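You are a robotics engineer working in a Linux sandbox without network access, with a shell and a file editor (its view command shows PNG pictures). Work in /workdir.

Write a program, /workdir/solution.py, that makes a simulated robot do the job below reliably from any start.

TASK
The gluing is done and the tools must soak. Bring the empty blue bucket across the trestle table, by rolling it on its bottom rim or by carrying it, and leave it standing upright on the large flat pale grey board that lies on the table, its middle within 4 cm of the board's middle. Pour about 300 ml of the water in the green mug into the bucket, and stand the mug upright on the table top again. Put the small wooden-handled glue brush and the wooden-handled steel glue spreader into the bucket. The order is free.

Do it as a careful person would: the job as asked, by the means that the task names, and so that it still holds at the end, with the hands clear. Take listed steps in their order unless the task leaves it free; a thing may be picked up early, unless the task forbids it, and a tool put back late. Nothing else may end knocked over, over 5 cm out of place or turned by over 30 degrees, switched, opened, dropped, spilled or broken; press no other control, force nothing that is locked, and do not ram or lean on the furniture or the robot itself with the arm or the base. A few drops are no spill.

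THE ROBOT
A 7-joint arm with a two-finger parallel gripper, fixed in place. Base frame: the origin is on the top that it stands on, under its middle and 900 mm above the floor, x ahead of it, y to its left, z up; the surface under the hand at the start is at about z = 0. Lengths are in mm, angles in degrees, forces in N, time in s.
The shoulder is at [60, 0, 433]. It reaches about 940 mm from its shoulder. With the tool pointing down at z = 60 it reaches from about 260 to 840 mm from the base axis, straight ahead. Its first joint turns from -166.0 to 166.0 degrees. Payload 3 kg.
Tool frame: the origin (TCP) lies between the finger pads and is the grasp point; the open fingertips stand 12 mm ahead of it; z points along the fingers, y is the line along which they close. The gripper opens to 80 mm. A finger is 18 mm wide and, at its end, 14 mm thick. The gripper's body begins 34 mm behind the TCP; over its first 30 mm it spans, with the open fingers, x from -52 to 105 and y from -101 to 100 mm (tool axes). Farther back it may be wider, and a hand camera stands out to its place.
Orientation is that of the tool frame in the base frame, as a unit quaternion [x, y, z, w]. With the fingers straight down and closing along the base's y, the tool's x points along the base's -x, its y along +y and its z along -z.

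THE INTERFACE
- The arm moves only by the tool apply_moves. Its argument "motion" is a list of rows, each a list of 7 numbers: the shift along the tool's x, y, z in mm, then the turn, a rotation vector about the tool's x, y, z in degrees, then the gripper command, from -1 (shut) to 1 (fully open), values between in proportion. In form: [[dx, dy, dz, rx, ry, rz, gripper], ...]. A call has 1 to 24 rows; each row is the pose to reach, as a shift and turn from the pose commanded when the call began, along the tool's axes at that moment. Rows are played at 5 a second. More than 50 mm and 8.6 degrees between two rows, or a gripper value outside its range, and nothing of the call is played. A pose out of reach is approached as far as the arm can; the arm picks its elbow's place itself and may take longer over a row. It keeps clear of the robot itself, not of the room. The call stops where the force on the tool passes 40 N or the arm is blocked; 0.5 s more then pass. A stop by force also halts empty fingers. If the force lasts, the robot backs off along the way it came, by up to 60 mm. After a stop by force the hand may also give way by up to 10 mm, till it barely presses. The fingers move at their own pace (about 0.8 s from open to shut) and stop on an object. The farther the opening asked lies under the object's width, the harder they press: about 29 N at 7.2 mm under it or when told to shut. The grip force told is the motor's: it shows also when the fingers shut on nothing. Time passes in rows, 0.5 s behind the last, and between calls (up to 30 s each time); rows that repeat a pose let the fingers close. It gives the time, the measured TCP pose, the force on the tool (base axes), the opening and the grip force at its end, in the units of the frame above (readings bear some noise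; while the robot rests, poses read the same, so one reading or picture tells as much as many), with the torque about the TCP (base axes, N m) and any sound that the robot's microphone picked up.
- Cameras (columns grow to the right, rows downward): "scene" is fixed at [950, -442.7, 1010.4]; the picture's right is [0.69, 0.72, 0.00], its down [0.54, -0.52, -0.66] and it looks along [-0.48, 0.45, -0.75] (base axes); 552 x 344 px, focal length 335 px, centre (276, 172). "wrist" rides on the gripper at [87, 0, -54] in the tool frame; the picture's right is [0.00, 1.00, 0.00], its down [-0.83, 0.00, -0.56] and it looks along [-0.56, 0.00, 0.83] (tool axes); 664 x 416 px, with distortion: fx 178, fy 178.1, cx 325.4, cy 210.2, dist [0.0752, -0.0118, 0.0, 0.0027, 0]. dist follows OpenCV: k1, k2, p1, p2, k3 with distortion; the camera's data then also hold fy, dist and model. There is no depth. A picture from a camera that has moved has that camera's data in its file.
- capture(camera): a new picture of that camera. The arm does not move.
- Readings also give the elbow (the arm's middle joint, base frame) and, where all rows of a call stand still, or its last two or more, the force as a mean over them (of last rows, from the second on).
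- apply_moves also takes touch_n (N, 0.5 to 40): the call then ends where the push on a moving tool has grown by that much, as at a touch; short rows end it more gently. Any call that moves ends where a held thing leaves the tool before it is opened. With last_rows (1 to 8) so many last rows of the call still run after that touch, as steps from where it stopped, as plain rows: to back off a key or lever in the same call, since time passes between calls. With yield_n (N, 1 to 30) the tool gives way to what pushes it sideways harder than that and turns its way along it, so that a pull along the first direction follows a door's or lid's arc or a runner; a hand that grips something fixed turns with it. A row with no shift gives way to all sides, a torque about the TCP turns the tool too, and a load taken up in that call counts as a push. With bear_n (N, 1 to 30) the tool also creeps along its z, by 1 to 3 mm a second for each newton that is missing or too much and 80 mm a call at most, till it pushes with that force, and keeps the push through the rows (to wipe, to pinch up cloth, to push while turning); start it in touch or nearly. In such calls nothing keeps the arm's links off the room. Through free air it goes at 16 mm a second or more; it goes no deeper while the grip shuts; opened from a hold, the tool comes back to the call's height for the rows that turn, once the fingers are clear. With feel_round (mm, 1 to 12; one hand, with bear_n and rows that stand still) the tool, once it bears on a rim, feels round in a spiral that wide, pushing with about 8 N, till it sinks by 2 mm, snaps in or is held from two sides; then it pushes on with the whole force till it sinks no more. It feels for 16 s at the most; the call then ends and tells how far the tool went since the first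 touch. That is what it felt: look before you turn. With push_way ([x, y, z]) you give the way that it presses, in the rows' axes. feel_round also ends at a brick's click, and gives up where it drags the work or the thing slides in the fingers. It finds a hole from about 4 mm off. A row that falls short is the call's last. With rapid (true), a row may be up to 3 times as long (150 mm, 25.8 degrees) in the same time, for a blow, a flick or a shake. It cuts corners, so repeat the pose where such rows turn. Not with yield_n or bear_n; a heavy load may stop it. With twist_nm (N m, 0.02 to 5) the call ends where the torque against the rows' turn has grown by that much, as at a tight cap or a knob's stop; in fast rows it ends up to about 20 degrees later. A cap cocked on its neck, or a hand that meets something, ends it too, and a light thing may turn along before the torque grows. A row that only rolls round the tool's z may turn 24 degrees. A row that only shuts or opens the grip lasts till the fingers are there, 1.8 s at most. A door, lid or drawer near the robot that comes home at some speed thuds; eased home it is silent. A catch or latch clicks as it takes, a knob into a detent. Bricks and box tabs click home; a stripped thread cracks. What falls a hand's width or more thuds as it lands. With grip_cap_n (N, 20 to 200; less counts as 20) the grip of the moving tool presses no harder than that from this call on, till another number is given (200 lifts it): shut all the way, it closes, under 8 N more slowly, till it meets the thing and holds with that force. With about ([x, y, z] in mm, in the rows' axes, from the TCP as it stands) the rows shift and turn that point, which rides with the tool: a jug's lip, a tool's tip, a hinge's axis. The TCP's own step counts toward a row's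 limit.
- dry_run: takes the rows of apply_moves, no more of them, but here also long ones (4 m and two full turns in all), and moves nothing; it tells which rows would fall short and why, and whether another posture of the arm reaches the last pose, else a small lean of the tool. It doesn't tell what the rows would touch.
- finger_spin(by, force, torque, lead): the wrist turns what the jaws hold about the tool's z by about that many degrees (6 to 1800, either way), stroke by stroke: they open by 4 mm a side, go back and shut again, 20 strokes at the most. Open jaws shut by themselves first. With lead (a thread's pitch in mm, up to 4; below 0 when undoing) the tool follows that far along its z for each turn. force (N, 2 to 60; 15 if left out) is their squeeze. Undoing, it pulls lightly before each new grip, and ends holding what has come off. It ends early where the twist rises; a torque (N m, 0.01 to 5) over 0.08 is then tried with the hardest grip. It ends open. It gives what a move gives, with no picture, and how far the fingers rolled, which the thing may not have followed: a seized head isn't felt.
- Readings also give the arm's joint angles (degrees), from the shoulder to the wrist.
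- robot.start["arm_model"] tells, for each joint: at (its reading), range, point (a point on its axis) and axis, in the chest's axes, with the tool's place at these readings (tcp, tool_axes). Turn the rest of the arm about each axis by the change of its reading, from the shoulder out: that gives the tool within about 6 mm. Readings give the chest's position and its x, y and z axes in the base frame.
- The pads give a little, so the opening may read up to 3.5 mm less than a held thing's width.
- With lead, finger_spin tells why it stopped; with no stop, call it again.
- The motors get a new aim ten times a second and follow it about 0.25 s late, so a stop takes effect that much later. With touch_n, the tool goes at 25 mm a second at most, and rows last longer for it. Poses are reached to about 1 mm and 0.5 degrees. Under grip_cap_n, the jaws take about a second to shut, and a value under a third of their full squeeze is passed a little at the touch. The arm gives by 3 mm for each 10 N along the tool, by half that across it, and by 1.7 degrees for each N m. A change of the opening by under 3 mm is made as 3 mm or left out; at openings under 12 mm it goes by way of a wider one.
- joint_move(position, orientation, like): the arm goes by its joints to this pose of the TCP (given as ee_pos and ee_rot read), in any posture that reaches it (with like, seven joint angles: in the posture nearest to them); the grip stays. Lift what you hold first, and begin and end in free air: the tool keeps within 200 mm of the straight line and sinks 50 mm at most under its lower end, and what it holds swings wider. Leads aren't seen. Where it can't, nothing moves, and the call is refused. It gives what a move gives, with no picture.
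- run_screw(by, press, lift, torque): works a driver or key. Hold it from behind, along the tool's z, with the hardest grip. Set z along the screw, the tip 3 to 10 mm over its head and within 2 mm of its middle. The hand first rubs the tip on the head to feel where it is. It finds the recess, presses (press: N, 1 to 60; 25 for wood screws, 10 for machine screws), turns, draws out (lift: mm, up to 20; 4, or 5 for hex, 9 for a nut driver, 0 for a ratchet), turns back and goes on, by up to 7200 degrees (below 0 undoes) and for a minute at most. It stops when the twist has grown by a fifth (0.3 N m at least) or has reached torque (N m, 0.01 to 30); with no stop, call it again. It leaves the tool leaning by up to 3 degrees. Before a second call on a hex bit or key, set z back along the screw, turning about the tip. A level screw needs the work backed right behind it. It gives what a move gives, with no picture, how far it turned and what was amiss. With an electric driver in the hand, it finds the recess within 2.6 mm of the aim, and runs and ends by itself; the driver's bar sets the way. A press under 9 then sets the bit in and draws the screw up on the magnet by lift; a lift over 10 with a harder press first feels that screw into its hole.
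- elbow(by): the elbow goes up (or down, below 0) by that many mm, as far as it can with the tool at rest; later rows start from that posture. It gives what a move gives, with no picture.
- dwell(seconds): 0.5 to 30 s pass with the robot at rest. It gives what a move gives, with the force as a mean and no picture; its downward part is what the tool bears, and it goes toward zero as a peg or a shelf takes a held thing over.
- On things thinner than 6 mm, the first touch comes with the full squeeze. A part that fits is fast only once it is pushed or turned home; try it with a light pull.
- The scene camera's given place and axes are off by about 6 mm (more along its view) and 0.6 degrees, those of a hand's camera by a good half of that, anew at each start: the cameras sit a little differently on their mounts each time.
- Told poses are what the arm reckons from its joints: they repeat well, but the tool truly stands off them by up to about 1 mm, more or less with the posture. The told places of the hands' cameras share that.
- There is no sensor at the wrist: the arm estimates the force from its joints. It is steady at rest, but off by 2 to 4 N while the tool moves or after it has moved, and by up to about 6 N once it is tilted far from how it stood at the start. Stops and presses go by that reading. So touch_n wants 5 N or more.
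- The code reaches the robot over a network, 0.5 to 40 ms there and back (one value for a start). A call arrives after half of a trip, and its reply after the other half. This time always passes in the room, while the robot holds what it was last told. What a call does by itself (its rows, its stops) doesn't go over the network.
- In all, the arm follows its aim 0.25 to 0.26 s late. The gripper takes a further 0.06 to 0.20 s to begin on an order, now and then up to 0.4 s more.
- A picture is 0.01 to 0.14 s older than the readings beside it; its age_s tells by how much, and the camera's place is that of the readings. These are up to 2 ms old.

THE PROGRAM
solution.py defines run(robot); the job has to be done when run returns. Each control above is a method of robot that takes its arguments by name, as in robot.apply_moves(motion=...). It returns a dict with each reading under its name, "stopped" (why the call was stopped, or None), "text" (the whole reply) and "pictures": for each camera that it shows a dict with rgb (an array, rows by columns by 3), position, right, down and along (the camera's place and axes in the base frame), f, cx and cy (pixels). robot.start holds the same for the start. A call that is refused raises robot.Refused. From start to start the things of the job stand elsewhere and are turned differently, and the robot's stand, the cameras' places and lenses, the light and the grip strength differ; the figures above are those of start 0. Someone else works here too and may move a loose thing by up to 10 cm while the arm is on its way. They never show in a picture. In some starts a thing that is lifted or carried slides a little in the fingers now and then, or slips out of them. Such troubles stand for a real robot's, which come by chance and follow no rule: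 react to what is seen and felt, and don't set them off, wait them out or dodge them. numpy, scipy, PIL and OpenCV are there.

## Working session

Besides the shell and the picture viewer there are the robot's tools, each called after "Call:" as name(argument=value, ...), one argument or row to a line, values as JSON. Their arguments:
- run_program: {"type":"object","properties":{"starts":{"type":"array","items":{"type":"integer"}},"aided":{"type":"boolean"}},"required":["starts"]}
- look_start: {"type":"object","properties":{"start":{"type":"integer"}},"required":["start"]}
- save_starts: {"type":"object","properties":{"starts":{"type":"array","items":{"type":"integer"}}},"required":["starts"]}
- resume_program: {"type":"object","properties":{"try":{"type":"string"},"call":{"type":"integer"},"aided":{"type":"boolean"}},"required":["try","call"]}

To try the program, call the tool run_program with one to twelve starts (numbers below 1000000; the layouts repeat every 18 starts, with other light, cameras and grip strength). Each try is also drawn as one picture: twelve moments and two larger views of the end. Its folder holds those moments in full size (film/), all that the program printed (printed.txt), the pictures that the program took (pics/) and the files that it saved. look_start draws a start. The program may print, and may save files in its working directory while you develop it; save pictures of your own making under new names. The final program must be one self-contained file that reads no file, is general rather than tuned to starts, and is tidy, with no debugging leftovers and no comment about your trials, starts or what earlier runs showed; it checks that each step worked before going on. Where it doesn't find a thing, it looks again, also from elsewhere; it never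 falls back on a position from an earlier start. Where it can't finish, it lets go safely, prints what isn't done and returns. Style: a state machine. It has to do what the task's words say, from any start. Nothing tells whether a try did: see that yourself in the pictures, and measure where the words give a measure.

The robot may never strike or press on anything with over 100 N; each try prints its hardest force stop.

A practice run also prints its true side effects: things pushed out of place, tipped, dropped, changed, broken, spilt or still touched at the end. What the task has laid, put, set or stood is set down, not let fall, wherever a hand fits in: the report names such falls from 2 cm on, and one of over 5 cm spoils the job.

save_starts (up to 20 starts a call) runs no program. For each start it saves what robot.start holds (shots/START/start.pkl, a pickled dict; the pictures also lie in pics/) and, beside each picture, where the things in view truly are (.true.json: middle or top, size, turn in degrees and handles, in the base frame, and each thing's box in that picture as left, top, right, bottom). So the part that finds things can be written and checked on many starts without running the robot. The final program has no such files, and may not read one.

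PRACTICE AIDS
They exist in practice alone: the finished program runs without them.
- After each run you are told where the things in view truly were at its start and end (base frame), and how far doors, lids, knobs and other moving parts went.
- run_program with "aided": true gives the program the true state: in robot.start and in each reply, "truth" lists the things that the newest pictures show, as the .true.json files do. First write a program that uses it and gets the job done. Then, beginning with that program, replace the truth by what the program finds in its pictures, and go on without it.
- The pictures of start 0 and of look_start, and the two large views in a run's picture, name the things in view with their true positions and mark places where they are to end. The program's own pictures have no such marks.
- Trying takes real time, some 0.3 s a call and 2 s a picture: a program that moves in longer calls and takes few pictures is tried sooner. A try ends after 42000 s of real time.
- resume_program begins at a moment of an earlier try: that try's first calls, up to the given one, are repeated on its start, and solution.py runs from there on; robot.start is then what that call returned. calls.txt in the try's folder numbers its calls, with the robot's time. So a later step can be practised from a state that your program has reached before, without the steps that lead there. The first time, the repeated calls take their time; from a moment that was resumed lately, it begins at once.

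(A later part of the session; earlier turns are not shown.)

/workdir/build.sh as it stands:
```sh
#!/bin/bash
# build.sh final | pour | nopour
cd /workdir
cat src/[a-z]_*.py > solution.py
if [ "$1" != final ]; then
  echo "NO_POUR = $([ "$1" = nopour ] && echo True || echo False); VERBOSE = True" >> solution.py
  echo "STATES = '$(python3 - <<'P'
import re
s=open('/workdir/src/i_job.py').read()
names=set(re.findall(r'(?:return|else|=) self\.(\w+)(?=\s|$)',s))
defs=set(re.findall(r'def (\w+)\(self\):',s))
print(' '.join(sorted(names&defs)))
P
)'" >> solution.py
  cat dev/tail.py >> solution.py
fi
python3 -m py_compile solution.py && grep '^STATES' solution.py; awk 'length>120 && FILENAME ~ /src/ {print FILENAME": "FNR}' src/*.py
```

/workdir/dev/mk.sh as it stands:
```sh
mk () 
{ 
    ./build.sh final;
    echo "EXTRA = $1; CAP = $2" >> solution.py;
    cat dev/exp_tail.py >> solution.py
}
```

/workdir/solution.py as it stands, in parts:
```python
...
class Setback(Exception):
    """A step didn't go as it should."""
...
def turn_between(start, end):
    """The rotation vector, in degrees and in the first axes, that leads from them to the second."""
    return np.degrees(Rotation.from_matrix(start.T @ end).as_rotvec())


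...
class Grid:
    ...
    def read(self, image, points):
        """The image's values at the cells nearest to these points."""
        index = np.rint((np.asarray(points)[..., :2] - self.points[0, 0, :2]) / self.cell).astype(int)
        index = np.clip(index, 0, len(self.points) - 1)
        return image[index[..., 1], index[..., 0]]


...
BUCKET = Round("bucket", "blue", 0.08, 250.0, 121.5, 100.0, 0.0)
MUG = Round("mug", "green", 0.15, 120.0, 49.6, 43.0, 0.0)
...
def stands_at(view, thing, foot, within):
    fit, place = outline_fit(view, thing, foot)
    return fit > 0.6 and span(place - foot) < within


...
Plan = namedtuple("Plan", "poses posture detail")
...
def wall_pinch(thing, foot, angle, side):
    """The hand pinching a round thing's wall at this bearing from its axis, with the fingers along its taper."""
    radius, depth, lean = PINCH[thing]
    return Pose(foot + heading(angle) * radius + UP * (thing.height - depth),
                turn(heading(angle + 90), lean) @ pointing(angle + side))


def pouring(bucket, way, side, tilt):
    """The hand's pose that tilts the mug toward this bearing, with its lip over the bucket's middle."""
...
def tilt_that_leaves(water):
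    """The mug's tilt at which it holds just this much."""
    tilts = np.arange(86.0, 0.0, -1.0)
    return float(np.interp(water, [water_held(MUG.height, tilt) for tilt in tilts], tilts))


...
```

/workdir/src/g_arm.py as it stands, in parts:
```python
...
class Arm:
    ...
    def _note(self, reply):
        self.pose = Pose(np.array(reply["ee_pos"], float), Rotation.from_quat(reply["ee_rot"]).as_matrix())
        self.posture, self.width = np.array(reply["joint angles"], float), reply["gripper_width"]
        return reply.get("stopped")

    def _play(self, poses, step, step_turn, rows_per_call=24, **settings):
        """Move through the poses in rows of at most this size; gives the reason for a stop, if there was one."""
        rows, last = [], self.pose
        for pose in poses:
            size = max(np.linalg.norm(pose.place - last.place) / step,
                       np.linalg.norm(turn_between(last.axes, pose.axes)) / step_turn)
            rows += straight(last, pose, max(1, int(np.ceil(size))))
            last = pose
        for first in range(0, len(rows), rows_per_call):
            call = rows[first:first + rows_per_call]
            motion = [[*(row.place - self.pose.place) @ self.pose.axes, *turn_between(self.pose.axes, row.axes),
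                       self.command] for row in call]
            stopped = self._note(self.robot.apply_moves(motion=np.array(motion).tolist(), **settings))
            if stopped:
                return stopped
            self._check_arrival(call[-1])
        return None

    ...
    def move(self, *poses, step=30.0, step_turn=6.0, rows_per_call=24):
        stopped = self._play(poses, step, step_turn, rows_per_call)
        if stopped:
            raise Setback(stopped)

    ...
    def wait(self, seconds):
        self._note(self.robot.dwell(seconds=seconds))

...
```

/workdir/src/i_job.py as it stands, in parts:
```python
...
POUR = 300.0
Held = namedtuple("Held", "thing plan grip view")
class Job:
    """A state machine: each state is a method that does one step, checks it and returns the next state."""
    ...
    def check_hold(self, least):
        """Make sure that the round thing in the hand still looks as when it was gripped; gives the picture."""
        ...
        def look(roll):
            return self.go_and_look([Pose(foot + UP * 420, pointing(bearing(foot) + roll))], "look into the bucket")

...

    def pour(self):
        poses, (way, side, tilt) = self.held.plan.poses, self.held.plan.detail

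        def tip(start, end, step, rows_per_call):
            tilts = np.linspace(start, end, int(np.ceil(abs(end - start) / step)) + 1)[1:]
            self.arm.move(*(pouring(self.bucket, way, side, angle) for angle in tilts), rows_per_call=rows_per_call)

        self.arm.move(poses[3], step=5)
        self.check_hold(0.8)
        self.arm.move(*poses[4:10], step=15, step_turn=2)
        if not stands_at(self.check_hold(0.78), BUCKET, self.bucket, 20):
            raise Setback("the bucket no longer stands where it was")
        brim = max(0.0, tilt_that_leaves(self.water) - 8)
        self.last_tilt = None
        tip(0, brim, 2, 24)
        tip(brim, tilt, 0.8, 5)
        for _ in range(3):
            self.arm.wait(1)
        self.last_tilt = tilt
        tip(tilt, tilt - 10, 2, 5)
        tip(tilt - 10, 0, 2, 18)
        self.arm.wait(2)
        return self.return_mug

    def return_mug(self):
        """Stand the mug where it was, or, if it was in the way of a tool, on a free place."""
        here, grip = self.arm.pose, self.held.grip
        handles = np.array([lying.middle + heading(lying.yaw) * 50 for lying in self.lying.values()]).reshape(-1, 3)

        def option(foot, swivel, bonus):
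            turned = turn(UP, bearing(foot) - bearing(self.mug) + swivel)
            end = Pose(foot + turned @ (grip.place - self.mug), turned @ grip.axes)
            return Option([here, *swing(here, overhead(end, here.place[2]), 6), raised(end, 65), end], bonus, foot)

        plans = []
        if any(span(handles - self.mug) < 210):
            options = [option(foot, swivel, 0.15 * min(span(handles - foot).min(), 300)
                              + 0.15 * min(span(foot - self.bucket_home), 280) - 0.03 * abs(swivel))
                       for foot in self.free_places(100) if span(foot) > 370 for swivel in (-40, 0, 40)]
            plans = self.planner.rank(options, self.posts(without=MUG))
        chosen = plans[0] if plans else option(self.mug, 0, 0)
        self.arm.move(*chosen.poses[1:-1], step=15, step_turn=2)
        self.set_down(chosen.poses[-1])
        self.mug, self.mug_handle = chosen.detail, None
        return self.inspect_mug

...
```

```bash
cd /workdir && python3 - <<'E'
import re
p='src/g_arm.py'; s=open(p).read()
old='''    def _play(self, poses, step, step_turn, rows_per_call=24, **settings):'''
new='''    def _motion(self, poses):
        """The poses as rows that count from where the hand is."""
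        place, axes = self.pose
        return np.array([[*(pose.place - place) @ axes, *turn_between(axes, pose.axes), self.command]
                         for pose in poses]).tolist()

    def can_follow(self, poses):
        return "would fall short" not in self.robot.dry_run(motion=self._motion(poses))["text"]

    def _play(self, poses, step, step_turn, rows_per_call=24, **settings):'''
assert old in s; s=s.replace(old,new)
old='''            motion = [[*(row.place - self.pose.place) @ self.pose.axes, *turn_between(self.pose.axes, row.axes),
                       self.command] for row in call]
            stopped = self._note(self.robot.apply_moves(motion=np.array(motion).tolist(), **settings))
'''
new='''            stopped = self._note(self.robot.apply_moves(motion=self._motion(call), **settings))
'''
assert old in s; s=s.replace(old,new)
open(p,'w').write(s)

p='src/i_job.py'; s=open(p).read()
a=s.index('    def pour(self):'); b=s.index('    def return_mug(self):')
s=s[:a]+'''    def pour(self):
        poses, (planned, side, tilt) = self.held.plan.poses, self.held.plan.detail

        def swivelling(way):
            return [pouring(self.bucket, angle, side, 0) for angle in np.linspace(planned, way, 4)]

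        def tipping(way, start, end, step):
            tilts = np.linspace(start, end, int(np.ceil(abs(end - start) / step)) + 1)[1:]
            return [pouring(self.bucket, way, side, angle) for angle in tilts]

        self.arm.move(poses[3], step=5)
        self.check_hold(0.8)
        self.arm.move(*poses[4:10], step=15, step_turn=2)
        if not stands_at(self.check_hold(0.78), BUCKET, self.bucket, 20):
            raise Setback("the bucket no longer stands where it was")
        ways = planned + np.array([0, -30, 30, -60, 60, -90, 90])
        way = next((way for way in ways if self.arm.can_follow(swivelling(way) + tipping(way, 0, tilt + 3, 5))), planned)
        self.arm.move(*swivelling(way), step=15, step_turn=2)
        brim = max(0.0, tilt_that_leaves(self.water) - 8)
        self.last_tilt = None
        self.arm.move(*tipping(way, 0, brim, 2))
        self.arm.move(*tipping(way, brim, tilt, 0.8), rows_per_call=5)
        for _ in range(3):
            self.arm.wait(1)
        self.last_tilt = float(np.degrees(np.arccos(self.arm.pose.axes[2] @ self.held.grip.axes[2])))
        self.arm.move(*tipping(way, tilt, tilt - 10, 2), rows_per_call=5)
        self.arm.move(*tipping(way, tilt - 10, 0, 2), rows_per_call=18)
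        self.arm.wait(2)
        self.arm.move(*swivelling(way)[::-1], step=15, step_turn=2)
        return self.return_mug

'''+s[b:]
open(p,'w').write(s)
E
./build.sh final; grep -n "def tilt_that_leaves" -A4 solution.py; grep -n "def water_held" -A14 solution.py
```

```text
src/i_job.py: 338
897:def tilt_that_leaves(water):
898-    """The mug's tilt at which it holds just this much."""
899-    tilts = np.arange(86.0, 0.0, -1.0)
900-    return float(np.interp(water, [water_held(MUG.height, tilt) for tilt in tilts], tilts))
901-
354:def water_held(level, tilt=0.0):
355-    """Millilitres under a water surface that meets the wall at this height on the side to which the mug tilts."""
356-    heights = np.linspace(MUG_FLOOR, level, 200)
357-    bore = mug_bore(heights)
358-    shore = np.clip((mug_bore(level) - (level - heights) / np.tan(np.radians(max(tilt, 1e-3)))) / bore, -1, 1)
359-    areas = bore ** 2 * (np.arccos(shore) - shore * np.sqrt(1 - shore ** 2))
360-    return float(areas.mean() * (level - MUG_FLOOR) / 1000)
361-
362-
363-def handle_bearing(views, foot):
364-    """The way in which the mug's handle points, or None."""
365-    points = foot + UP * 100 + RING[:, None] * np.array([62.0, 70.0, 78.0])[:, None]
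366-    shown = np.hstack([view.sample(view.green, points) for view in views])
367-    share = (shown > MUG.least).sum(1) / np.maximum(np.isfinite(shown).sum(1), 3)
368-    share = ndimage.gaussian_filter1d(share, 1.5, mode="wrap")
```

```bash
cd /workdir && python3 - <<'E'
p='src/i_job.py'; s=open(p).read()
old='''        ways = planned + np.array([0, -30, 30, -60, 60, -90, 90])
        way = next((way for way in ways if self.arm.can_follow(swivelling(way) + tipping(way, 0, tilt + 3, 5))), planned)
'''
new='''        way = next((way for way in planned + np.array([0, -30, 30, -60, 60, -90, 90])
                    if self.arm.can_follow(swivelling(way) + tipping(way, 0, tilt + 3, 5))), planned)
'''
assert old in s; open(p,'w').write(s.replace(old,new))
E
cat > dev/exp_tail.py <<'E'


def run(robot):
    job = Job(robot)
    arm = job.arm
    here = arm.pose
    job.bucket = np.array([-8.0, 372.0, 8.0])
    job.first_water = job.water = 400.0
    tilt = tilt_that_leaves(400 - POUR - 27)
    grip = wall_pinch(MUG, np.array([436.0, 207, 0]), 300, 90)
    job.held = Held(MUG, Plan([here] * 14, None, (184, 90, tilt)), grip, arm.look())
    ask = arm.can_follow
    def told(poses):
        ok = ask(poses); print("can follow", len(poses), ok); return ok
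    arm.can_follow = told
    print(job.pour().__name__, "tilt", tilt, "reached", job.last_tilt, np.round(arm.pose.place - here.place, 1), np.round(turn_between(here.axes, arm.pose.axes), 1))
E
source dev/mk.sh && mk 0 '{}' && python3 -m py_compile solution.py
```

```text
(no output)
```

Call:
resume_program(
  try="017_start105",
  call=70,
)

```text
start 105: the program crashed; ended at 152 s after 3 calls; force stops 0; side effects: spilled 4 ml or g; mug was dropped, not set down; something was spilt; picture: runs/029_start105/film.png
truly, at the start (base frame, mm): washing bucket middle [362.0, -238.0, 125.0], turned 169.0 degrees; board offcut middle [-1.0, 377.0, 4.0], turned -34.0 degrees; mug middle [436.0, 207.0, 60.0], turned 52.0 degrees; trestle table top [359.0, 58.0, 0.0], turned -127.0 degrees; glue brush middle [846.0, 67.0, 8.0], turned -75.0 degrees; glue spreader middle [587.0, 280.0, 9.0], turned -47.0 degrees
truly, at the end (base frame, mm): washing bucket middle [3.0, 355.0, 133.0], turned -68.0 degrees; board offcut middle [-1.0, 377.0, 4.0], turned -34.0 degrees; mug middle [22.0, 344.0, 77.0], turned 68.0 degrees; trestle table top [359.0, 58.0, 0.0], turned -127.0 degrees; glue brush middle [846.0, 67.0, 8.0], turned -75.0 degrees; glue spreader middle [587.0, 280.0, 9.0], turned -47.0 degrees; washing bucket handle middle [-90.0, 318.0, 101.0], turned to 131.6 degrees (shut -132.0, open 132.0)
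truly, parts that move: washing bucket handle turns from -132 (shut) to 132 (open) degrees: 131.6 at the start, 131.6 to 131.6 on the way, 131.6 at the end
Traceback (most recent call last):
  File "solution.py", line 1474, in run
    print(job.pour().__name__, "tilt", tilt, "reached", job.last_tilt, np.round(arm.pose.place - here.place, 1), np.round(turn_between(here.axes, arm.pose.axes), 1))
          ~~~~~~~~^^
  File "solution.py", line 1272, in pour
    self.check_hold(0.8)
    ~~~~~~~~~~~~~~~^^^^^
  File "solution.py", line 1076, in check_hold
    raise Setback(f"the {thing.name} isn't in the hand")
<run_path>.Setback: the mug isn't in the hand
```

```bash
cd /workdir && sed -i 's/^    here = arm.pose$/    here = arm.pose; arm.command = -1/' dev/exp_tail.py && source dev/mk.sh && mk 0 '{}' && python3 -m py_compile solution.py
```

```text
(no output)
```

Call:
resume_program(
  try="017_start105",
  call=70,
)

```text
start 105: the program ran to its end; ended at 196 s after 27 calls; force stops 0; side effects: mug is still touched; picture: runs/030_start105/film.png
truly, at the start (base frame, mm): washing bucket middle [362.0, -238.0, 125.0], turned 169.0 degrees; board offcut middle [-1.0, 377.0, 4.0], turned -34.0 degrees; mug middle [436.0, 207.0, 60.0], turned 52.0 degrees; trestle table top [359.0, 58.0, 0.0], turned -127.0 degrees; glue brush middle [846.0, 67.0, 8.0], turned -75.0 degrees; glue spreader middle [587.0, 280.0, 9.0], turned -47.0 degrees
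truly, at the end (base frame, mm): washing bucket middle [-8.0, 372.0, 133.0], turned -64.0 degrees; board offcut middle [-1.0, 377.0, 4.0], turned -34.0 degrees; mug middle [40.0, 357.0, 388.0], turned 112.0 degrees; trestle table top [359.0, 58.0, 0.0], turned -127.0 degrees; glue brush middle [846.0, 67.0, 8.0], turned -75.0 degrees; glue spreader middle [587.0, 280.0, 9.0], turned -47.0 degrees; washing bucket handle middle [-97.0, 328.0, 101.0], turned to 131.6 degrees (shut -132.0, open 132.0)
truly, parts that move: washing bucket handle turns from -132 (shut) to 132 (open) degrees: 131.6 at the start, 131.6 to 131.6 on the way, 131.6 at the end
can follow 20 False
can follow 20 True
return_mug tilt 74.09649830925382 reached 74.14817924779149 [-0.2 -0.9  0.7] [-0.2 -0.3  0.4]
```

```bash
cd /workdir && ./build.sh final && cp solution.py dev/final_v2.py && wc -l solution.py && tail -4 solution.py
```

```text
1457 solution.py


def run(robot):
    Job(robot).run()
```

Call:
run_program(
  starts=[109,110,111,112,113,114,115,116,117],
)

```text
start 109: the program ran to its end; ended at 459 s after 238 calls; force stops 0; side effects: none; picture: runs/031_start109/film.png
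truly, at the start (base frame, mm): washing bucket middle [457.0, -31.0, 125.0], turned 136.0 degrees; board offcut middle [64.0, 416.0, 4.0], turned -48.0 degrees; mug middle [405.0, 233.0, 60.0], turned 95.0 degrees; trestle table top [324.0, 93.0, 0.0], turned -127.0 degrees; glue brush middle [803.0, 115.0, 8.0], turned 97.0 degrees; glue spreader middle [566.0, 291.0, 9.0], turned 134.0 degrees; glue jar lid middle [708.0, -253.0, 197.0], turned -145.0 degrees
truly, at the end (base frame, mm): washing bucket middle [58.0, 414.0, 133.0], turned -144.0 degrees; board offcut middle [64.0, 416.0, 4.0], turned -48.0 degrees; mug middle [418.0, 39.0, 60.0], turned 111.0 degrees; glue brush middle [58.0, 389.0, 62.0], turned -176.0 degrees; glue spreader middle [57.0, 420.0, 56.0], turned 163.0 degrees
truly, parts that move: washing bucket handle turns from -132 (shut) to 132 (open) degrees: 131.6 at the start, 131.6 to 131.6 on the way, 131.6 at the end
Setback in grip_tool: the glue spreader no longer lies where it was
Done: the bucket is 6 mm from the board's middle and holds about 292 ml and both tools.

start 110: the program ran to its end; ended at 426 s after 209 calls; force stops 0; side effects: none; picture: runs/031_start110/film.png
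truly, at the start (base frame, mm): washing bucket middle [359.0, -166.0, 125.0], turned -90.0 degrees; board offcut middle [148.0, 465.0, 4.0], turned -35.0 degrees; mug middle [493.0, 269.0, 60.0], turned 25.0 degrees; trestle table top [359.0, 58.0, 0.0], turned -127.0 degrees; glue brush middle [862.0, 55.0, 8.0], turned 144.0 degrees; glue spreader middle [629.0, 196.0, 9.0], turned 53.0 degrees
truly, at the end (base frame, mm): washing bucket middle [143.0, 463.0, 133.0], turned 7.0 degrees; board offcut middle [148.0, 465.0, 4.0], turned -35.0 degrees; mug middle [361.0, 131.0, 60.0], turned -27.0 degrees; trestle table top [359.0, 58.0, 0.0], turned -127.0 degrees; glue brush middle [133.0, 389.0, 111.0], turned -98.0 degrees; glue spreader middle [76.0, 476.0, 113.0], turned 172.0 degrees; washing bucket handle middle [155.0, 364.0, 101.0], turned to 131.6 degrees (shut -132.0, open 132.0)
truly, parts that move: washing bucket handle turns from -132 (shut) to 132 (open) degrees: 131.6 at the start, 131.6 to 131.6 on the way, 131.6 at the end
Done: the bucket is 4 mm from the board's middle and holds about 295 ml and both tools.

start 111: the program ran to its end; ended at 557 s after 287 calls; force stops 0; side effects: none; picture: runs/031_start111/film.png
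truly, at the start (base frame, mm): washing bucket middle [273.0, -436.0, 125.0], turned 2.0 degrees; board offcut middle [303.0, 300.0, 4.0], turned 98.0 degrees; mug middle [478.0, -202.0, 60.0], turned 63.0 degrees; trestle table top [295.0, -163.0, 0.0], turned -172.0 degrees; glue brush middle [633.0, -483.0, 8.0], turned -101.0 degrees; glue spreader middle [637.0, -231.0, 9.0], turned -80.0 degrees
truly, at the end (base frame, mm): washing bucket middle [306.0, 297.0, 133.0], turned 107.0 degrees; board offcut middle [303.0, 300.0, 4.0], turned 98.0 degrees; mug middle [364.0, -373.0, 60.0], turned 41.0 degrees; trestle table top [295.0, -163.0, 0.0], turned -172.0 degrees; glue brush middle [280.0, 266.0, 113.0], turned 37.0 degrees; glue spreader middle [260.0, 337.0, 111.0], turned 141.0 degrees; washing bucket handle middle [401.0, 327.0, 101.0], turned to 131.6 degrees (shut -132.0, open 132.0)
truly, parts that move: washing bucket handle turns from -132 (shut) to 132 (open) degrees: 131.6 at the start, 131.6 to 131.6 on the way, 131.6 at the end
Setback in pour: the mug has slid in the fingers
Setback in grip_tool: the glue brush no longer lies where it was
Done: the bucket is 5 mm from the board's middle and holds about 295 ml and both tools.

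start 112: the program ran to its end; ended at 485 s after 246 calls; force stops 0; side effects: none; picture: runs/031_start112/film.png
truly, at the start (base frame, mm): washing bucket middle [489.0, -127.0, 125.0], turned 45.0 degrees; board offcut middle [126.0, 488.0, 4.0], turned -52.0 degrees; mug middle [366.0, 60.0, 60.0], turned -171.0 degrees; glue brush middle [839.0, 82.0, 8.0], turned -27.0 degrees; glue spreader middle [559.0, 267.0, 9.0], turned -124.0 degrees
truly, at the end (base frame, mm): washing bucket middle [120.0, 487.0, 133.0], turned 137.0 degrees; board offcut middle [126.0, 488.0, 4.0], turned -52.0 degrees; mug middle [370.0, 61.0, 60.0], turned -165.0 degrees; glue brush middle [108.0, 436.0, 113.0], turned 35.0 degrees; glue spreader middle [122.0, 491.0, 56.0], turned 12.0 degrees; washing bucket handle middle [189.0, 560.0, 101.0], turned to 131.6 degrees (shut -132.0, open 132.0)
truly, parts that move: washing bucket handle turns from -132 (shut) to 132 (open) degrees: 131.6 at the start, 131.6 to 131.6 on the way, 131.6 at the end
Done: the bucket is 6 mm from the board's middle and holds about 298 ml and both tools.

start 113: the program ran to its end; ended at 531 s after 287 calls; force stops 0; side effects: none; picture: runs/031_start113/film.png
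truly, at the start (base frame, mm): washing bucket middle [537.0, -149.0, 125.0], turned -130.0 degrees; board offcut middle [118.0, 476.0, 4.0], turned 27.0 degrees; mug middle [452.0, 128.0, 60.0], turned 88.0 degrees; trestle table top [359.0, 58.0, 0.0], turned -127.0 degrees; glue brush middle [812.0, 120.0, 8.0], turned -69.0 degrees; glue spreader middle [578.0, 314.0, 9.0], turned 128.0 degrees
truly, at the end (base frame, mm): washing bucket middle [119.0, 485.0, 133.0], turned -28.0 degrees; board offcut middle [118.0, 476.0, 4.0], turned 27.0 degrees; mug middle [454.0, 130.0, 60.0], turned 87.0 degrees; trestle table top [359.0, 58.0, 0.0], turned -127.0 degrees; glue brush middle [107.0, 420.0, 109.0], turned -102.0 degrees; glue spreader middle [50.0, 495.0, 113.0], turned 166.0 degrees; washing bucket handle middle [71.0, 398.0, 101.0], turned to 131.6 degrees (shut -132.0, open 132.0)
truly, parts that move: washing bucket handle turns from -132 (shut) to 132 (open) degrees: 131.6 at the start, 131.6 to 131.6 on the way, 131.6 at the end
Done: the bucket is 4 mm from the board's middle and holds about 293 ml and both tools.

start 114: the program ran to its end; ended at 394 s after 199 calls; force stops 0; side effects: none; picture: runs/031_start114/film.png
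truly, at the start (base frame, mm): washing bucket middle [491.0, -208.0, 125.0], turned 148.0 degrees; board offcut middle [158.0, 443.0, 4.0], turned -132.0 degrees; mug middle [399.0, 40.0, 60.0], turned -173.0 degrees; trestle table top [359.0, -13.0, 0.0], turned -127.0 degrees; glue brush middle [812.0, 11.0, 8.0], turned 146.0 degrees; glue spreader middle [575.0, 180.0, 9.0], turned 3.0 degrees
truly, at the end (base frame, mm): washing bucket middle [155.0, 451.0, 133.0], turned -124.0 degrees; board offcut middle [158.0, 443.0, 4.0], turned -132.0 degrees; mug middle [402.0, 40.0, 60.0], turned -176.0 degrees; trestle table top [359.0, -13.0, 0.0], turned -127.0 degrees; glue brush middle [144.0, 382.0, 110.0], turned -103.0 degrees; glue spreader middle [86.0, 459.0, 114.0], turned 168.0 degrees
truly, parts that move: washing bucket handle turns from -132 (shut) to 132 (open) degrees: 131.6 at the start, 131.6 to 131.6 on the way, 131.6 at the end
Setback in grip_tool: the glue spreader no longer lies where it was
Done: the bucket is 6 mm from the board's middle and holds about 294 ml and both tools.

start 115: the program ran to its end; ended at 385 s after 199 calls; force stops 0; side effects: none; picture: runs/031_start115/film.png
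truly, at the start (base frame, mm): washing bucket middle [509.0, -168.0, 125.0], turned 45.0 degrees; board offcut middle [61.0, 388.0, 4.0], turned 118.0 degrees; mug middle [388.0, 81.0, 60.0], turned -22.0 degrees; trestle table top [324.0, 22.0, 0.0], turned -127.0 degrees; glue brush middle [796.0, 14.0, 8.0], turned 151.0 degrees; glue spreader middle [614.0, 217.0, 9.0], turned -35.0 degrees
truly, at the end (base frame, mm): washing bucket middle [62.0, 396.0, 133.0], turned 137.0 degrees; board offcut middle [61.0, 388.0, 4.0], turned 118.0 degrees; mug middle [389.0, 84.0, 60.0], turned -23.0 degrees; trestle table top [324.0, 22.0, 0.0], turned -127.0 degrees; glue brush middle [63.0, 328.0, 109.0], turned -90.0 degrees; glue spreader middle [59.0, 396.0, 56.0], turned -178.0 degrees; washing bucket handle middle [131.0, 469.0, 101.0], turned to 131.6 degrees (shut -132.0, open 132.0)
truly, parts that move: washing bucket handle turns from -132 (shut) to 132 (open) degrees: 131.6 at the start, 131.6 to 131.6 on the way, 131.6 at the end
Setback in grip_tool: the glue spreader no longer lies where it was
Done: the bucket is 8 mm from the board's middle and holds about 289 ml and both tools.

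start 116: the program ran to its end; ended at 368 s after 181 calls; force stops 0; side effects: none; picture: runs/031_start116/film.png
truly, at the start (base frame, mm): washing bucket middle [444.0, -56.0, 125.0], turned -128.0 degrees; board offcut middle [48.0, 533.0, 4.0], turned -78.0 degrees; mug middle [277.0, 143.0, 60.0], turned 11.0 degrees; glue brush middle [883.0, 74.0, 8.0], turned 145.0 degrees; glue spreader middle [505.0, 380.0, 9.0], turned -48.0 degrees
truly, at the end (base frame, mm): washing bucket middle [36.0, 532.0, 133.0], turned -37.0 degrees; board offcut middle [48.0, 533.0, 4.0], turned -78.0 degrees; mug middle [278.0, 145.0, 60.0], turned 11.0 degrees; glue brush middle [35.0, 464.0, 109.0], turned -88.0 degrees; glue spreader middle [-26.0, 541.0, 111.0], turned 169.0 degrees; washing bucket handle middle [-25.0, 453.0, 101.0], turned to 131.6 degrees (shut -132.0, open 132.0)
truly, parts that move: washing bucket handle turns from -132 (shut) to 132 (open) degrees: 131.6 at the start, 131.6 to 131.6 on the way, 131.6 at the end
Done: the bucket is 10 mm from the board's middle and holds about 287 ml and both tools.

start 117: the program ran to its end; ended at 437 s after 212 calls; force stops 0; side effects: none; picture: runs/031_start117/film.png
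truly, at the start (base frame, mm): washing bucket middle [499.0, -129.0, 125.0], turned -49.0 degrees; board offcut middle [84.0, 473.0, 4.0], turned 155.0 degrees; mug middle [413.0, 163.0, 60.0], turned 148.0 degrees; trestle table top [324.0, 93.0, 0.0], turned -127.0 degrees; glue brush middle [764.0, 112.0, 8.0], turned -52.0 degrees; glue spreader middle [534.0, 257.0, 9.0], turned -37.0 degrees
truly, at the end (base frame, mm): washing bucket middle [74.0, 483.0, 133.0], turned 55.0 degrees; board offcut middle [84.0, 473.0, 4.0], turned 155.0 degrees; mug middle [392.0, -16.0, 60.0], turned 123.0 degrees; trestle table top [324.0, 93.0, 0.0], turned -127.0 degrees; glue brush middle [71.0, 416.0, 108.0], turned -91.0 degrees; glue spreader middle [3.0, 485.0, 114.0], turned -178.0 degrees; washing bucket handle middle [156.0, 426.0, 101.0], turned to 131.6 degrees (shut -132.0, open 132.0)
truly, parts that move: washing bucket handle turns from -132 (shut) to 132 (open) degrees: 131.6 at the start, 131.6 to 131.6 on the way, 131.6 at the end
Done: the bucket is 10 mm from the board's middle and holds about 298 ml and both tools.
```

```bash
cd /workdir && diff solution.py dev/final_v2.py && python3 - <<'E'
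from PIL import Image
M=Image.new('RGB',(3*640,3*400))
for k,s in enumerate(range(109,118)):
    im=Image.open(f'runs/031_start{s}/film.png').convert('RGB')
    a=im.crop((0,600,640,1000)); b=im.crop((640,600,1280,1000)).resize((256,160))
    a.paste(b,(0,240))
    M.paste(a,((k%3)*640,(k//3)*400))
M.save('/tmp/ends.png')
E
```

```text
(no output)
```

View /tmp/ends.png

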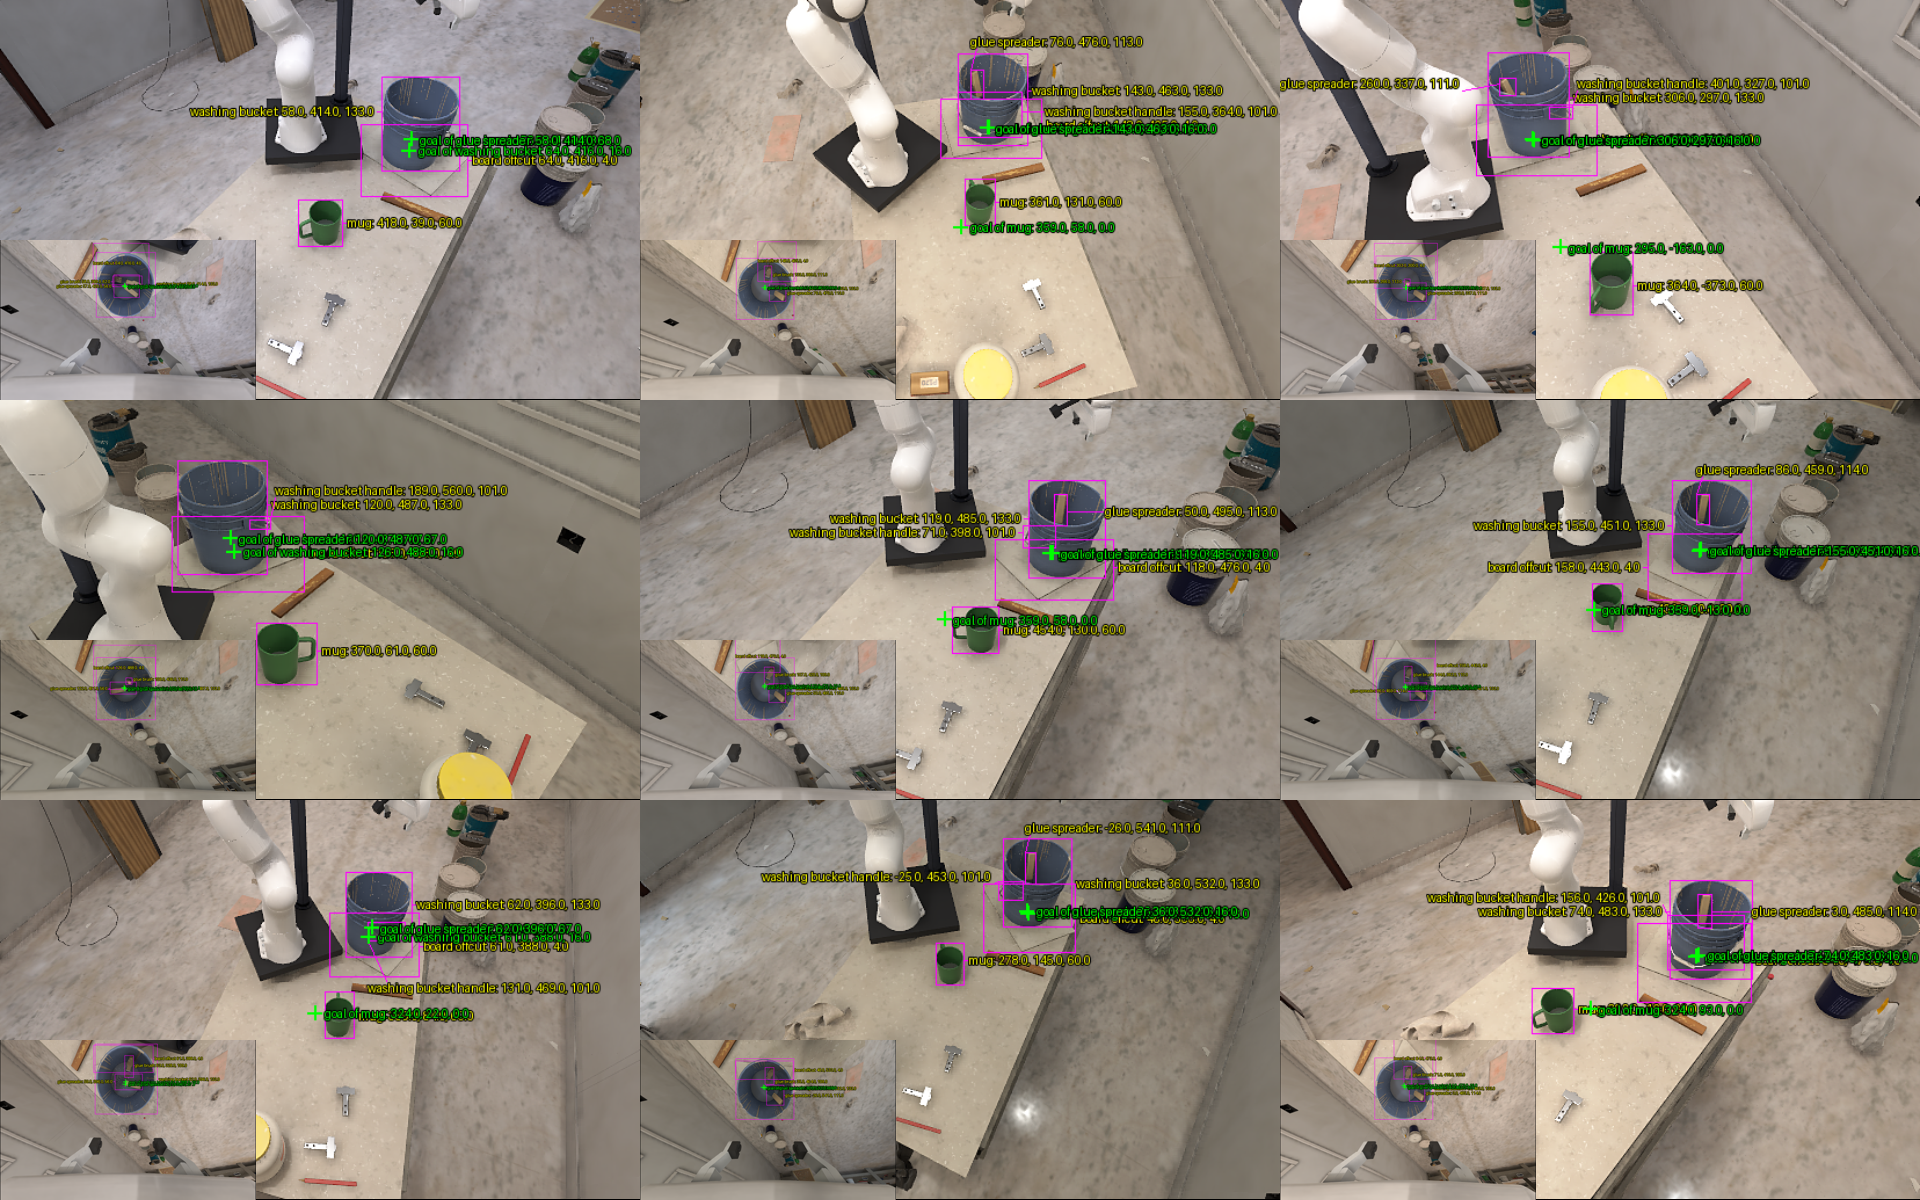

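Call:
run_program(
  starts=[118,119,120,121,122,123,124,125,126],
)

```text
start 118: the program ran to its end; ended at 619 s after 309 calls; force stops 0; side effects: none; picture: runs/032_start118/film.png
truly, at the start (base frame, mm): washing bucket middle [359.0, -64.0, 125.0], turned -178.0 degrees; board offcut middle [86.0, 381.0, 4.0], turned -47.0 degrees; mug middle [497.0, 182.0, 60.0], turned -163.0 degrees; trestle table top [359.0, 58.0, 0.0], turned -127.0 degrees; glue brush middle [869.0, 80.0, 8.0], turned -29.0 degrees; glue spreader middle [649.0, 252.0, 9.0], turned -35.0 degrees; glue jar lid middle [743.0, -288.0, 197.0], turned -145.0 degrees
truly, at the end (base frame, mm): washing bucket middle [80.0, 377.0, 133.0], turned -87.0 degrees; board offcut middle [86.0, 381.0, 4.0], turned -47.0 degrees; mug middle [497.0, 183.0, 60.0], turned -160.0 degrees; trestle table top [359.0, 58.0, 0.0], turned -127.0 degrees; glue brush middle [47.0, 378.0, 113.0], turned -166.0 degrees; glue spreader middle [81.0, 374.0, 57.0], turned -88.0 degrees; washing bucket handle middle [-20.0, 372.0, 101.0], turned to 131.6 degrees (shut -132.0, open 132.0)
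truly, parts that move: washing bucket handle turns from -132 (shut) to 132 (open) degrees: 131.6 at the start, 131.6 to 131.6 on the way, 131.6 at the end
Setback in soak_tool: stopped in row 6: the held thing left the tool; the commanded pose is now the measured one
Setback in soak_tool: stopped in row 10: the held thing left the tool; the commanded pose is now the measured one
Setback in grip_tool: stopped in row 4: the held thing left the tool; the commanded pose is now the measured one
Done: the bucket is 4 mm from the board's middle and holds about 300 ml and both tools.

start 119: the program ran to its end; ended at 385 s after 197 calls; force stops 0; side effects: none; picture: runs/032_start119/film.png
truly, at the start (base frame, mm): washing bucket middle [378.0, -192.0, 125.0], turned -45.0 degrees; board offcut middle [61.0, 399.0, 4.0], turned 142.0 degrees; mug middle [443.0, 157.0, 60.0], turned -175.0 degrees; trestle table top [359.0, 58.0, 0.0], turned -127.0 degrees; glue brush middle [868.0, 81.0, 8.0], turned 137.0 degrees; glue spreader middle [598.0, 244.0, 9.0], turned -31.0 degrees
truly, at the end (base frame, mm): washing bucket middle [55.0, 395.0, 133.0], turned 67.0 degrees; board offcut middle [61.0, 399.0, 4.0], turned 142.0 degrees; mug middle [446.0, 157.0, 60.0], turned -180.0 degrees; trestle table top [359.0, 58.0, 0.0], turned -127.0 degrees; glue brush middle [57.0, 326.0, 109.0], turned -92.0 degrees; glue spreader middle [-8.0, 395.0, 112.0], turned 179.0 degrees; washing bucket handle middle [147.0, 356.0, 101.0], turned to 131.6 degrees (shut -132.0, open 132.0)
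truly, parts that move: washing bucket handle turns from -132 (shut) to 132 (open) degrees: 131.6 at the start, 131.6 to 131.6 on the way, 131.6 at the end
Setback in grip_tool: the glue brush no longer lies where it was
Done: the bucket is 7 mm from the board's middle and holds about 297 ml and both tools.

start 120: the program ran to its end; ended at 476 s after 239 calls; force stops 0; side effects: none; picture: runs/032_start120/film.png
truly, at the start (base frame, mm): washing bucket middle [387.0, -180.0, 125.0], turned -44.0 degrees; board offcut middle [32.0, 429.0, 4.0], turned 160.0 degrees; mug middle [327.0, 85.0, 60.0], turned 161.0 degrees; glue brush middle [808.0, 67.0, 8.0], turned -51.0 degrees; glue spreader middle [548.0, 236.0, 9.0], turned -77.0 degrees
truly, at the end (base frame, mm): washing bucket middle [20.0, 431.0, 133.0], turned 72.0 degrees; board offcut middle [32.0, 429.0, 4.0], turned 160.0 degrees; mug middle [331.0, 85.0, 60.0], turned 165.0 degrees; glue brush middle [28.0, 385.0, 113.0], turned -23.0 degrees; glue spreader middle [22.0, 426.0, 55.0], turned -12.0 degrees; washing bucket handle middle [115.0, 400.0, 101.0], turned to 131.6 degrees (shut -132.0, open 132.0)
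truly, parts that move: washing bucket handle turns from -132 (shut) to 132 (open) degrees: 131.6 at the start, 131.6 to 131.6 on the way, 131.6 at the end
Setback in carry_bucket: stopped in row 6: the held thing left the tool; the commanded pose is now the measured one
Done: the bucket is 4 mm from the board's middle and holds about 289 ml and both tools.

start 121: the program ran to its end; ended at 452 s after 232 calls; force stops 0; side effects: none; picture: runs/032_start121/film.png
truly, at the start (base frame, mm): washing bucket middle [279.0, -325.0, 125.0], turned -169.0 degrees; board offcut middle [444.0, 376.0, 4.0], turned 86.0 degrees; mug middle [337.0, -86.0, 60.0], turned 86.0 degrees; glue brush middle [680.0, -524.0, 8.0], turned 92.0 degrees; glue spreader middle [580.0, -83.0, 9.0], turned -158.0 degrees
truly, at the end (base frame, mm): washing bucket middle [433.0, 380.0, 133.0], turned -75.0 degrees; board offcut middle [444.0, 376.0, 4.0], turned 86.0 degrees; mug middle [338.0, -377.0, 60.0], turned 49.0 degrees; trestle table top [295.0, -113.0, 0.0], turned -172.0 degrees; glue brush middle [400.0, 348.0, 113.0], turned -169.0 degrees; glue spreader middle [404.0, 422.0, 107.0], turned 114.0 degrees; washing bucket handle middle [336.0, 355.0, 101.0], turned to 131.6 degrees (shut -132.0, open 132.0)
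truly, parts that move: washing bucket handle turns from -132 (shut) to 132 (open) degrees: 131.6 at the start, 131.6 to 131.6 on the way, 131.6 at the end
Setback in grip_tool: something is in the hand's way
Done: the bucket is 7 mm from the board's middle and holds about 286 ml and both tools.

start 122: the program ran to its end; ended at 574 s after 320 calls; force stops 0; side effects: none; picture: runs/032_start122/film.png
truly, at the start (base frame, mm): washing bucket middle [335.0, -213.0, 125.0], turned -54.0 degrees; board offcut middle [94.0, 375.0, 4.0], turned -59.0 degrees; mug middle [457.0, 165.0, 60.0], turned 102.0 degrees; trestle table top [324.0, 22.0, 0.0], turned -127.0 degrees; glue brush middle [764.0, 42.0, 8.0], turned -52.0 degrees; glue spreader middle [614.0, 217.0, 9.0], turned -35.0 degrees
truly, at the end (base frame, mm): washing bucket middle [89.0, 378.0, 133.0], turned 51.0 degrees; board offcut middle [94.0, 375.0, 4.0], turned -59.0 degrees; mug middle [494.0, -83.0, 60.0], turned 76.0 degrees; trestle table top [324.0, 22.0, 0.0], turned -127.0 degrees; glue brush middle [79.0, 324.0, 113.0], turned -75.0 degrees; glue spreader middle [26.0, 389.0, 112.0], turned 170.0 degrees; washing bucket handle middle [166.0, 315.0, 101.0], turned to 131.6 degrees (shut -132.0, open 132.0)
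truly, parts that move: washing bucket handle turns from -132 (shut) to 132 (open) degrees: 131.6 at the start, 131.6 to 131.6 on the way, 131.6 at the end
Done: the bucket is 3 mm from the board's middle and holds about 285 ml and both tools.

start 123: the program ran to its end; ended at 442 s after 211 calls; force stops 0; side effects: none; picture: runs/032_start123/film.png
truly, at the start (base frame, mm): washing bucket middle [362.0, -238.0, 125.0], turned 169.0 degrees; board offcut middle [-1.0, 377.0, 4.0], turned -34.0 degrees; mug middle [436.0, 207.0, 60.0], turned 52.0 degrees; trestle table top [359.0, 58.0, 0.0], turned -127.0 degrees; glue brush middle [846.0, 66.0, 8.0], turned -75.0 degrees; glue spreader middle [587.0, 280.0, 9.0], turned -47.0 degrees
truly, at the end (base frame, mm): washing bucket middle [-6.0, 374.0, 133.0], turned -65.0 degrees; board offcut middle [-1.0, 377.0, 4.0], turned -34.0 degrees; mug middle [542.0, -67.0, 60.0], turned 14.0 degrees; trestle table top [359.0, 58.0, 0.0], turned -127.0 degrees; glue brush middle [10.0, 306.0, 110.0], turned -86.0 degrees; glue spreader middle [-58.0, 364.0, 108.0], turned -172.0 degrees
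truly, parts that move: washing bucket handle turns from -132 (shut) to 132 (open) degrees: 131.6 at the start, 131.6 to 131.6 on the way, 131.6 at the end
Done: the bucket is 6 mm from the board's middle and holds about 289 ml and both tools.

start 124: the program ran to its end; ended at 420 s after 209 calls; force stops 0; side effects: none; picture: runs/032_start124/film.png
truly, at the start (base frame, mm): washing bucket middle [132.0, -412.0, 125.0], turned -162.0 degrees; board offcut middle [403.0, 239.0, 4.0], turned 86.0 degrees; mug middle [374.0, -246.0, 60.0], turned 177.0 degrees; trestle table top [295.0, -263.0, 0.0], turned -172.0 degrees; glue brush middle [645.0, -557.0, 8.0], turned -114.0 degrees; glue spreader middle [606.0, -317.0, 9.0], turned -119.0 degrees
truly, at the end (base frame, mm): washing bucket middle [398.0, 243.0, 133.0], turned -56.0 degrees; board offcut middle [403.0, 239.0, 4.0], turned 86.0 degrees; mug middle [373.0, -248.0, 60.0], turned -180.0 degrees; trestle table top [295.0, -263.0, 0.0], turned -172.0 degrees; glue brush middle [390.0, 250.0, 33.0], turned 49.0 degrees; glue spreader middle [398.0, 238.0, 56.0], turned -51.0 degrees; washing bucket handle middle [315.0, 187.0, 101.0], turned to 131.6 degrees (shut -132.0, open 132.0)
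truly, parts that move: washing bucket handle turns from -132 (shut) to 132 (open) degrees: 131.6 at the start, 131.6 to 131.6 on the way, 131.6 at the end
Done: the bucket is 7 mm from the board's middle and holds about 286 ml and both tools.

start 125: the program ran to its end; ended at 505 s after 261 calls; force stops 0; side effects: none; picture: runs/032_start125/film.png
truly, at the start (base frame, mm): washing bucket middle [395.0, -180.0, 125.0], turned 149.0 degrees; board offcut middle [180.0, 319.0, 4.0], turned -34.0 degrees; mug middle [487.0, 123.0, 60.0], turned 21.0 degrees; trestle table top [430.0, -13.0, 0.0], turned -127.0 degrees; glue brush middle [924.0, 25.0, 8.0], turned -18.0 degrees; glue spreader middle [679.0, 104.0, 9.0], turned -140.0 degrees
truly, at the end (base frame, mm): washing bucket middle [182.0, 327.0, 133.0], turned -133.0 degrees; board offcut middle [180.0, 319.0, 4.0], turned -34.0 degrees; mug middle [596.0, -86.0, 60.0], turned -8.0 degrees; trestle table top [430.0, -13.0, 0.0], turned -127.0 degrees; glue brush middle [159.0, 263.0, 109.0], turned -113.0 degrees; glue spreader middle [118.0, 350.0, 113.0], turned 158.0 degrees
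truly, parts that move: washing bucket handle turns from -132 (shut) to 132 (open) degrees: 131.6 at the start, 131.6 to 131.6 on the way, 131.6 at the end
Setback in grip_tool: stopped in row 6: the held thing left the tool; the commanded pose is now the measured one
Done: the bucket is 12 mm from the board's middle and holds about 300 ml and both tools.

start 126: the program ran to its end; ended at 502 s after 250 calls; force stops 0; side effects: none; picture: runs/032_start126/film.png
truly, at the start (base frame, mm): washing bucket middle [444.0, -147.0, 125.0], turned 153.0 degrees; board offcut middle [150.0, 477.0, 4.0], turned -69.0 degrees; mug middle [370.0, 109.0, 60.0], turned 46.0 degrees; trestle table top [359.0, 58.0, 0.0], turned -127.0 degrees; glue brush middle [870.0, 110.0, 8.0], turned -45.0 degrees; glue spreader middle [649.0, 252.0, 9.0], turned -35.0 degrees
truly, at the end (base frame, mm): washing bucket middle [145.0, 479.0, 133.0], turned -122.0 degrees; board offcut middle [150.0, 477.0, 4.0], turned -69.0 degrees; mug middle [371.0, 110.0, 60.0], turned 45.0 degrees; trestle table top [359.0, 58.0, 0.0], turned -127.0 degrees; glue brush middle [134.0, 411.0, 109.0], turned -104.0 degrees; glue spreader middle [78.0, 489.0, 113.0], turned 168.0 degrees
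truly, parts that move: washing bucket handle turns from -132 (shut) to 132 (open) degrees: 131.6 at the start, 131.6 to 131.6 on the way, 131.6 at the end
Done: the bucket is 3 mm from the board's middle and holds about 282 ml and both tools.
```

```bash
cd /workdir && diff solution.py dev/final_v2.py && python3 - <<'E'
from PIL import Image
M=Image.new('RGB',(3*640,3*400))
for k,s in enumerate(range(118,127)):
    im=Image.open(f'runs/032_start{s}/film.png').convert('RGB')
    a=im.crop((0,600,640,1000)); b=im.crop((640,600,1280,1000)).resize((256,160))
    a.paste(b,(0,240))
    M.paste(a,((k%3)*640,(k//3)*400))
M.save('/tmp/ends.png')
E
for s in 118 120 121 125; do echo "== $s"; awk '$4=="dwell" {printf "%s:%s  ", $1,$2} END {print ""}' runs/032_start$s/calls.txt; done; sed -n '140,309p' runs/032_start118/calls.txt | awk '{printf "%s:%s:%s ", $1,int($2),substr($4,1,1)} END {print ""}'
```

```text
== 118
81:161.2  82:162.8  83:164.3  87:175.6  153:313.1  178:357.1  230:457.6  
== 120
28:53.1  109:211.2  110:212.7  111:214.2  115:225.9  
== 121
83:166.9  84:168.4  85:169.9  89:181.3  157:319.0  
== 125
82:156.4  83:158.0  84:159.5  88:170.9  186:367.6  
140:283:c 141:296:j 142:297:a 143:300:a 144:300:c 145:302:a 146:302:c 147:303:a 148:305:a 149:307:a 150:307:c 151:310:a 152:312:a 153:313:d 154:314:a 155:316:a 156:317:a 157:319:j 158:319:c 159:322:j 160:322:c 161:325:j 162:325:c 163:325:c 164:328:j 165:328:c 166:339:j 167:341:a 168:344:a 169:344:c 170:346:a 171:346:c 172:347:a 173:348:a 174:350:a 175:350:c 176:353:a 177:356:a 178:357:d 179:358:a 180:360:a 181:362:j 182:362:c 183:365:j 184:365:c 185:368:j 186:368:c 187:369:c 188:372:j 189:372:c 190:384:j 191:385:a 192:388:a 193:388:c 194:390:a 195:390:c 196:391:a 197:393:a 198:395:a 199:395:c 200:398:a 201:401:a 202:403:j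 203:406:a 204:411:a 205:414:a 206:416:a 207:417:a 208:420:a 209:421:a 210:424:j 211:424:c 212:427:j 213:427:c 214:430:j 215:430:c 216:431:c 217:434:j 218:434:c 219:443:j 220:445:a 221:448:a 222:448:c 223:450:a 224:450:c 225:451:a 226:453:a 227:455:a 228:455:c 229:456:a 230:457:d 231:459:a 232:462:a 233:463:a 234:466:j 235:466:c 236:469:j 237:469:c 238:472:j 239:472:c 240:472:c 241:476:j 242:476:c 243:485:j 244:487:a 245:490:a 246:490:c 247:492:a 248:492:c 249:493:a 250:495:a 251:497:a 252:497:c 253:500:a 254:503:a 255:507:j 256:507:c 257:510:j 258:510:c 259:513:a 260:519:a 261:521:a 262:522:a 263:523:a 264:529:a 265:530:a 266:531:a 267:537:j 268:537:c 269:539:j 270:539:c 271:542:j 272:542:c 273:543:c 274:547:j 275:547:c 276:556:j 277:558:a 278:561:a 279:561:c 280:562:a 281:562:c 282:563:a 283:565:a 284:567:a 285:567:c 286:570:a 287:573:a 288:577:j 289:577:c 290:579:j 291:579:c 292:582:a 293:588:a 294:590:a 295:591:a 296:593:a 297:598:a 298:599:a 299:601:a 300:605:j 301:605:c 302:608:j 303:608:c 304:611:j 305:611:c 306:612:c 307:616:j 308:617:c 309:618:a 
```

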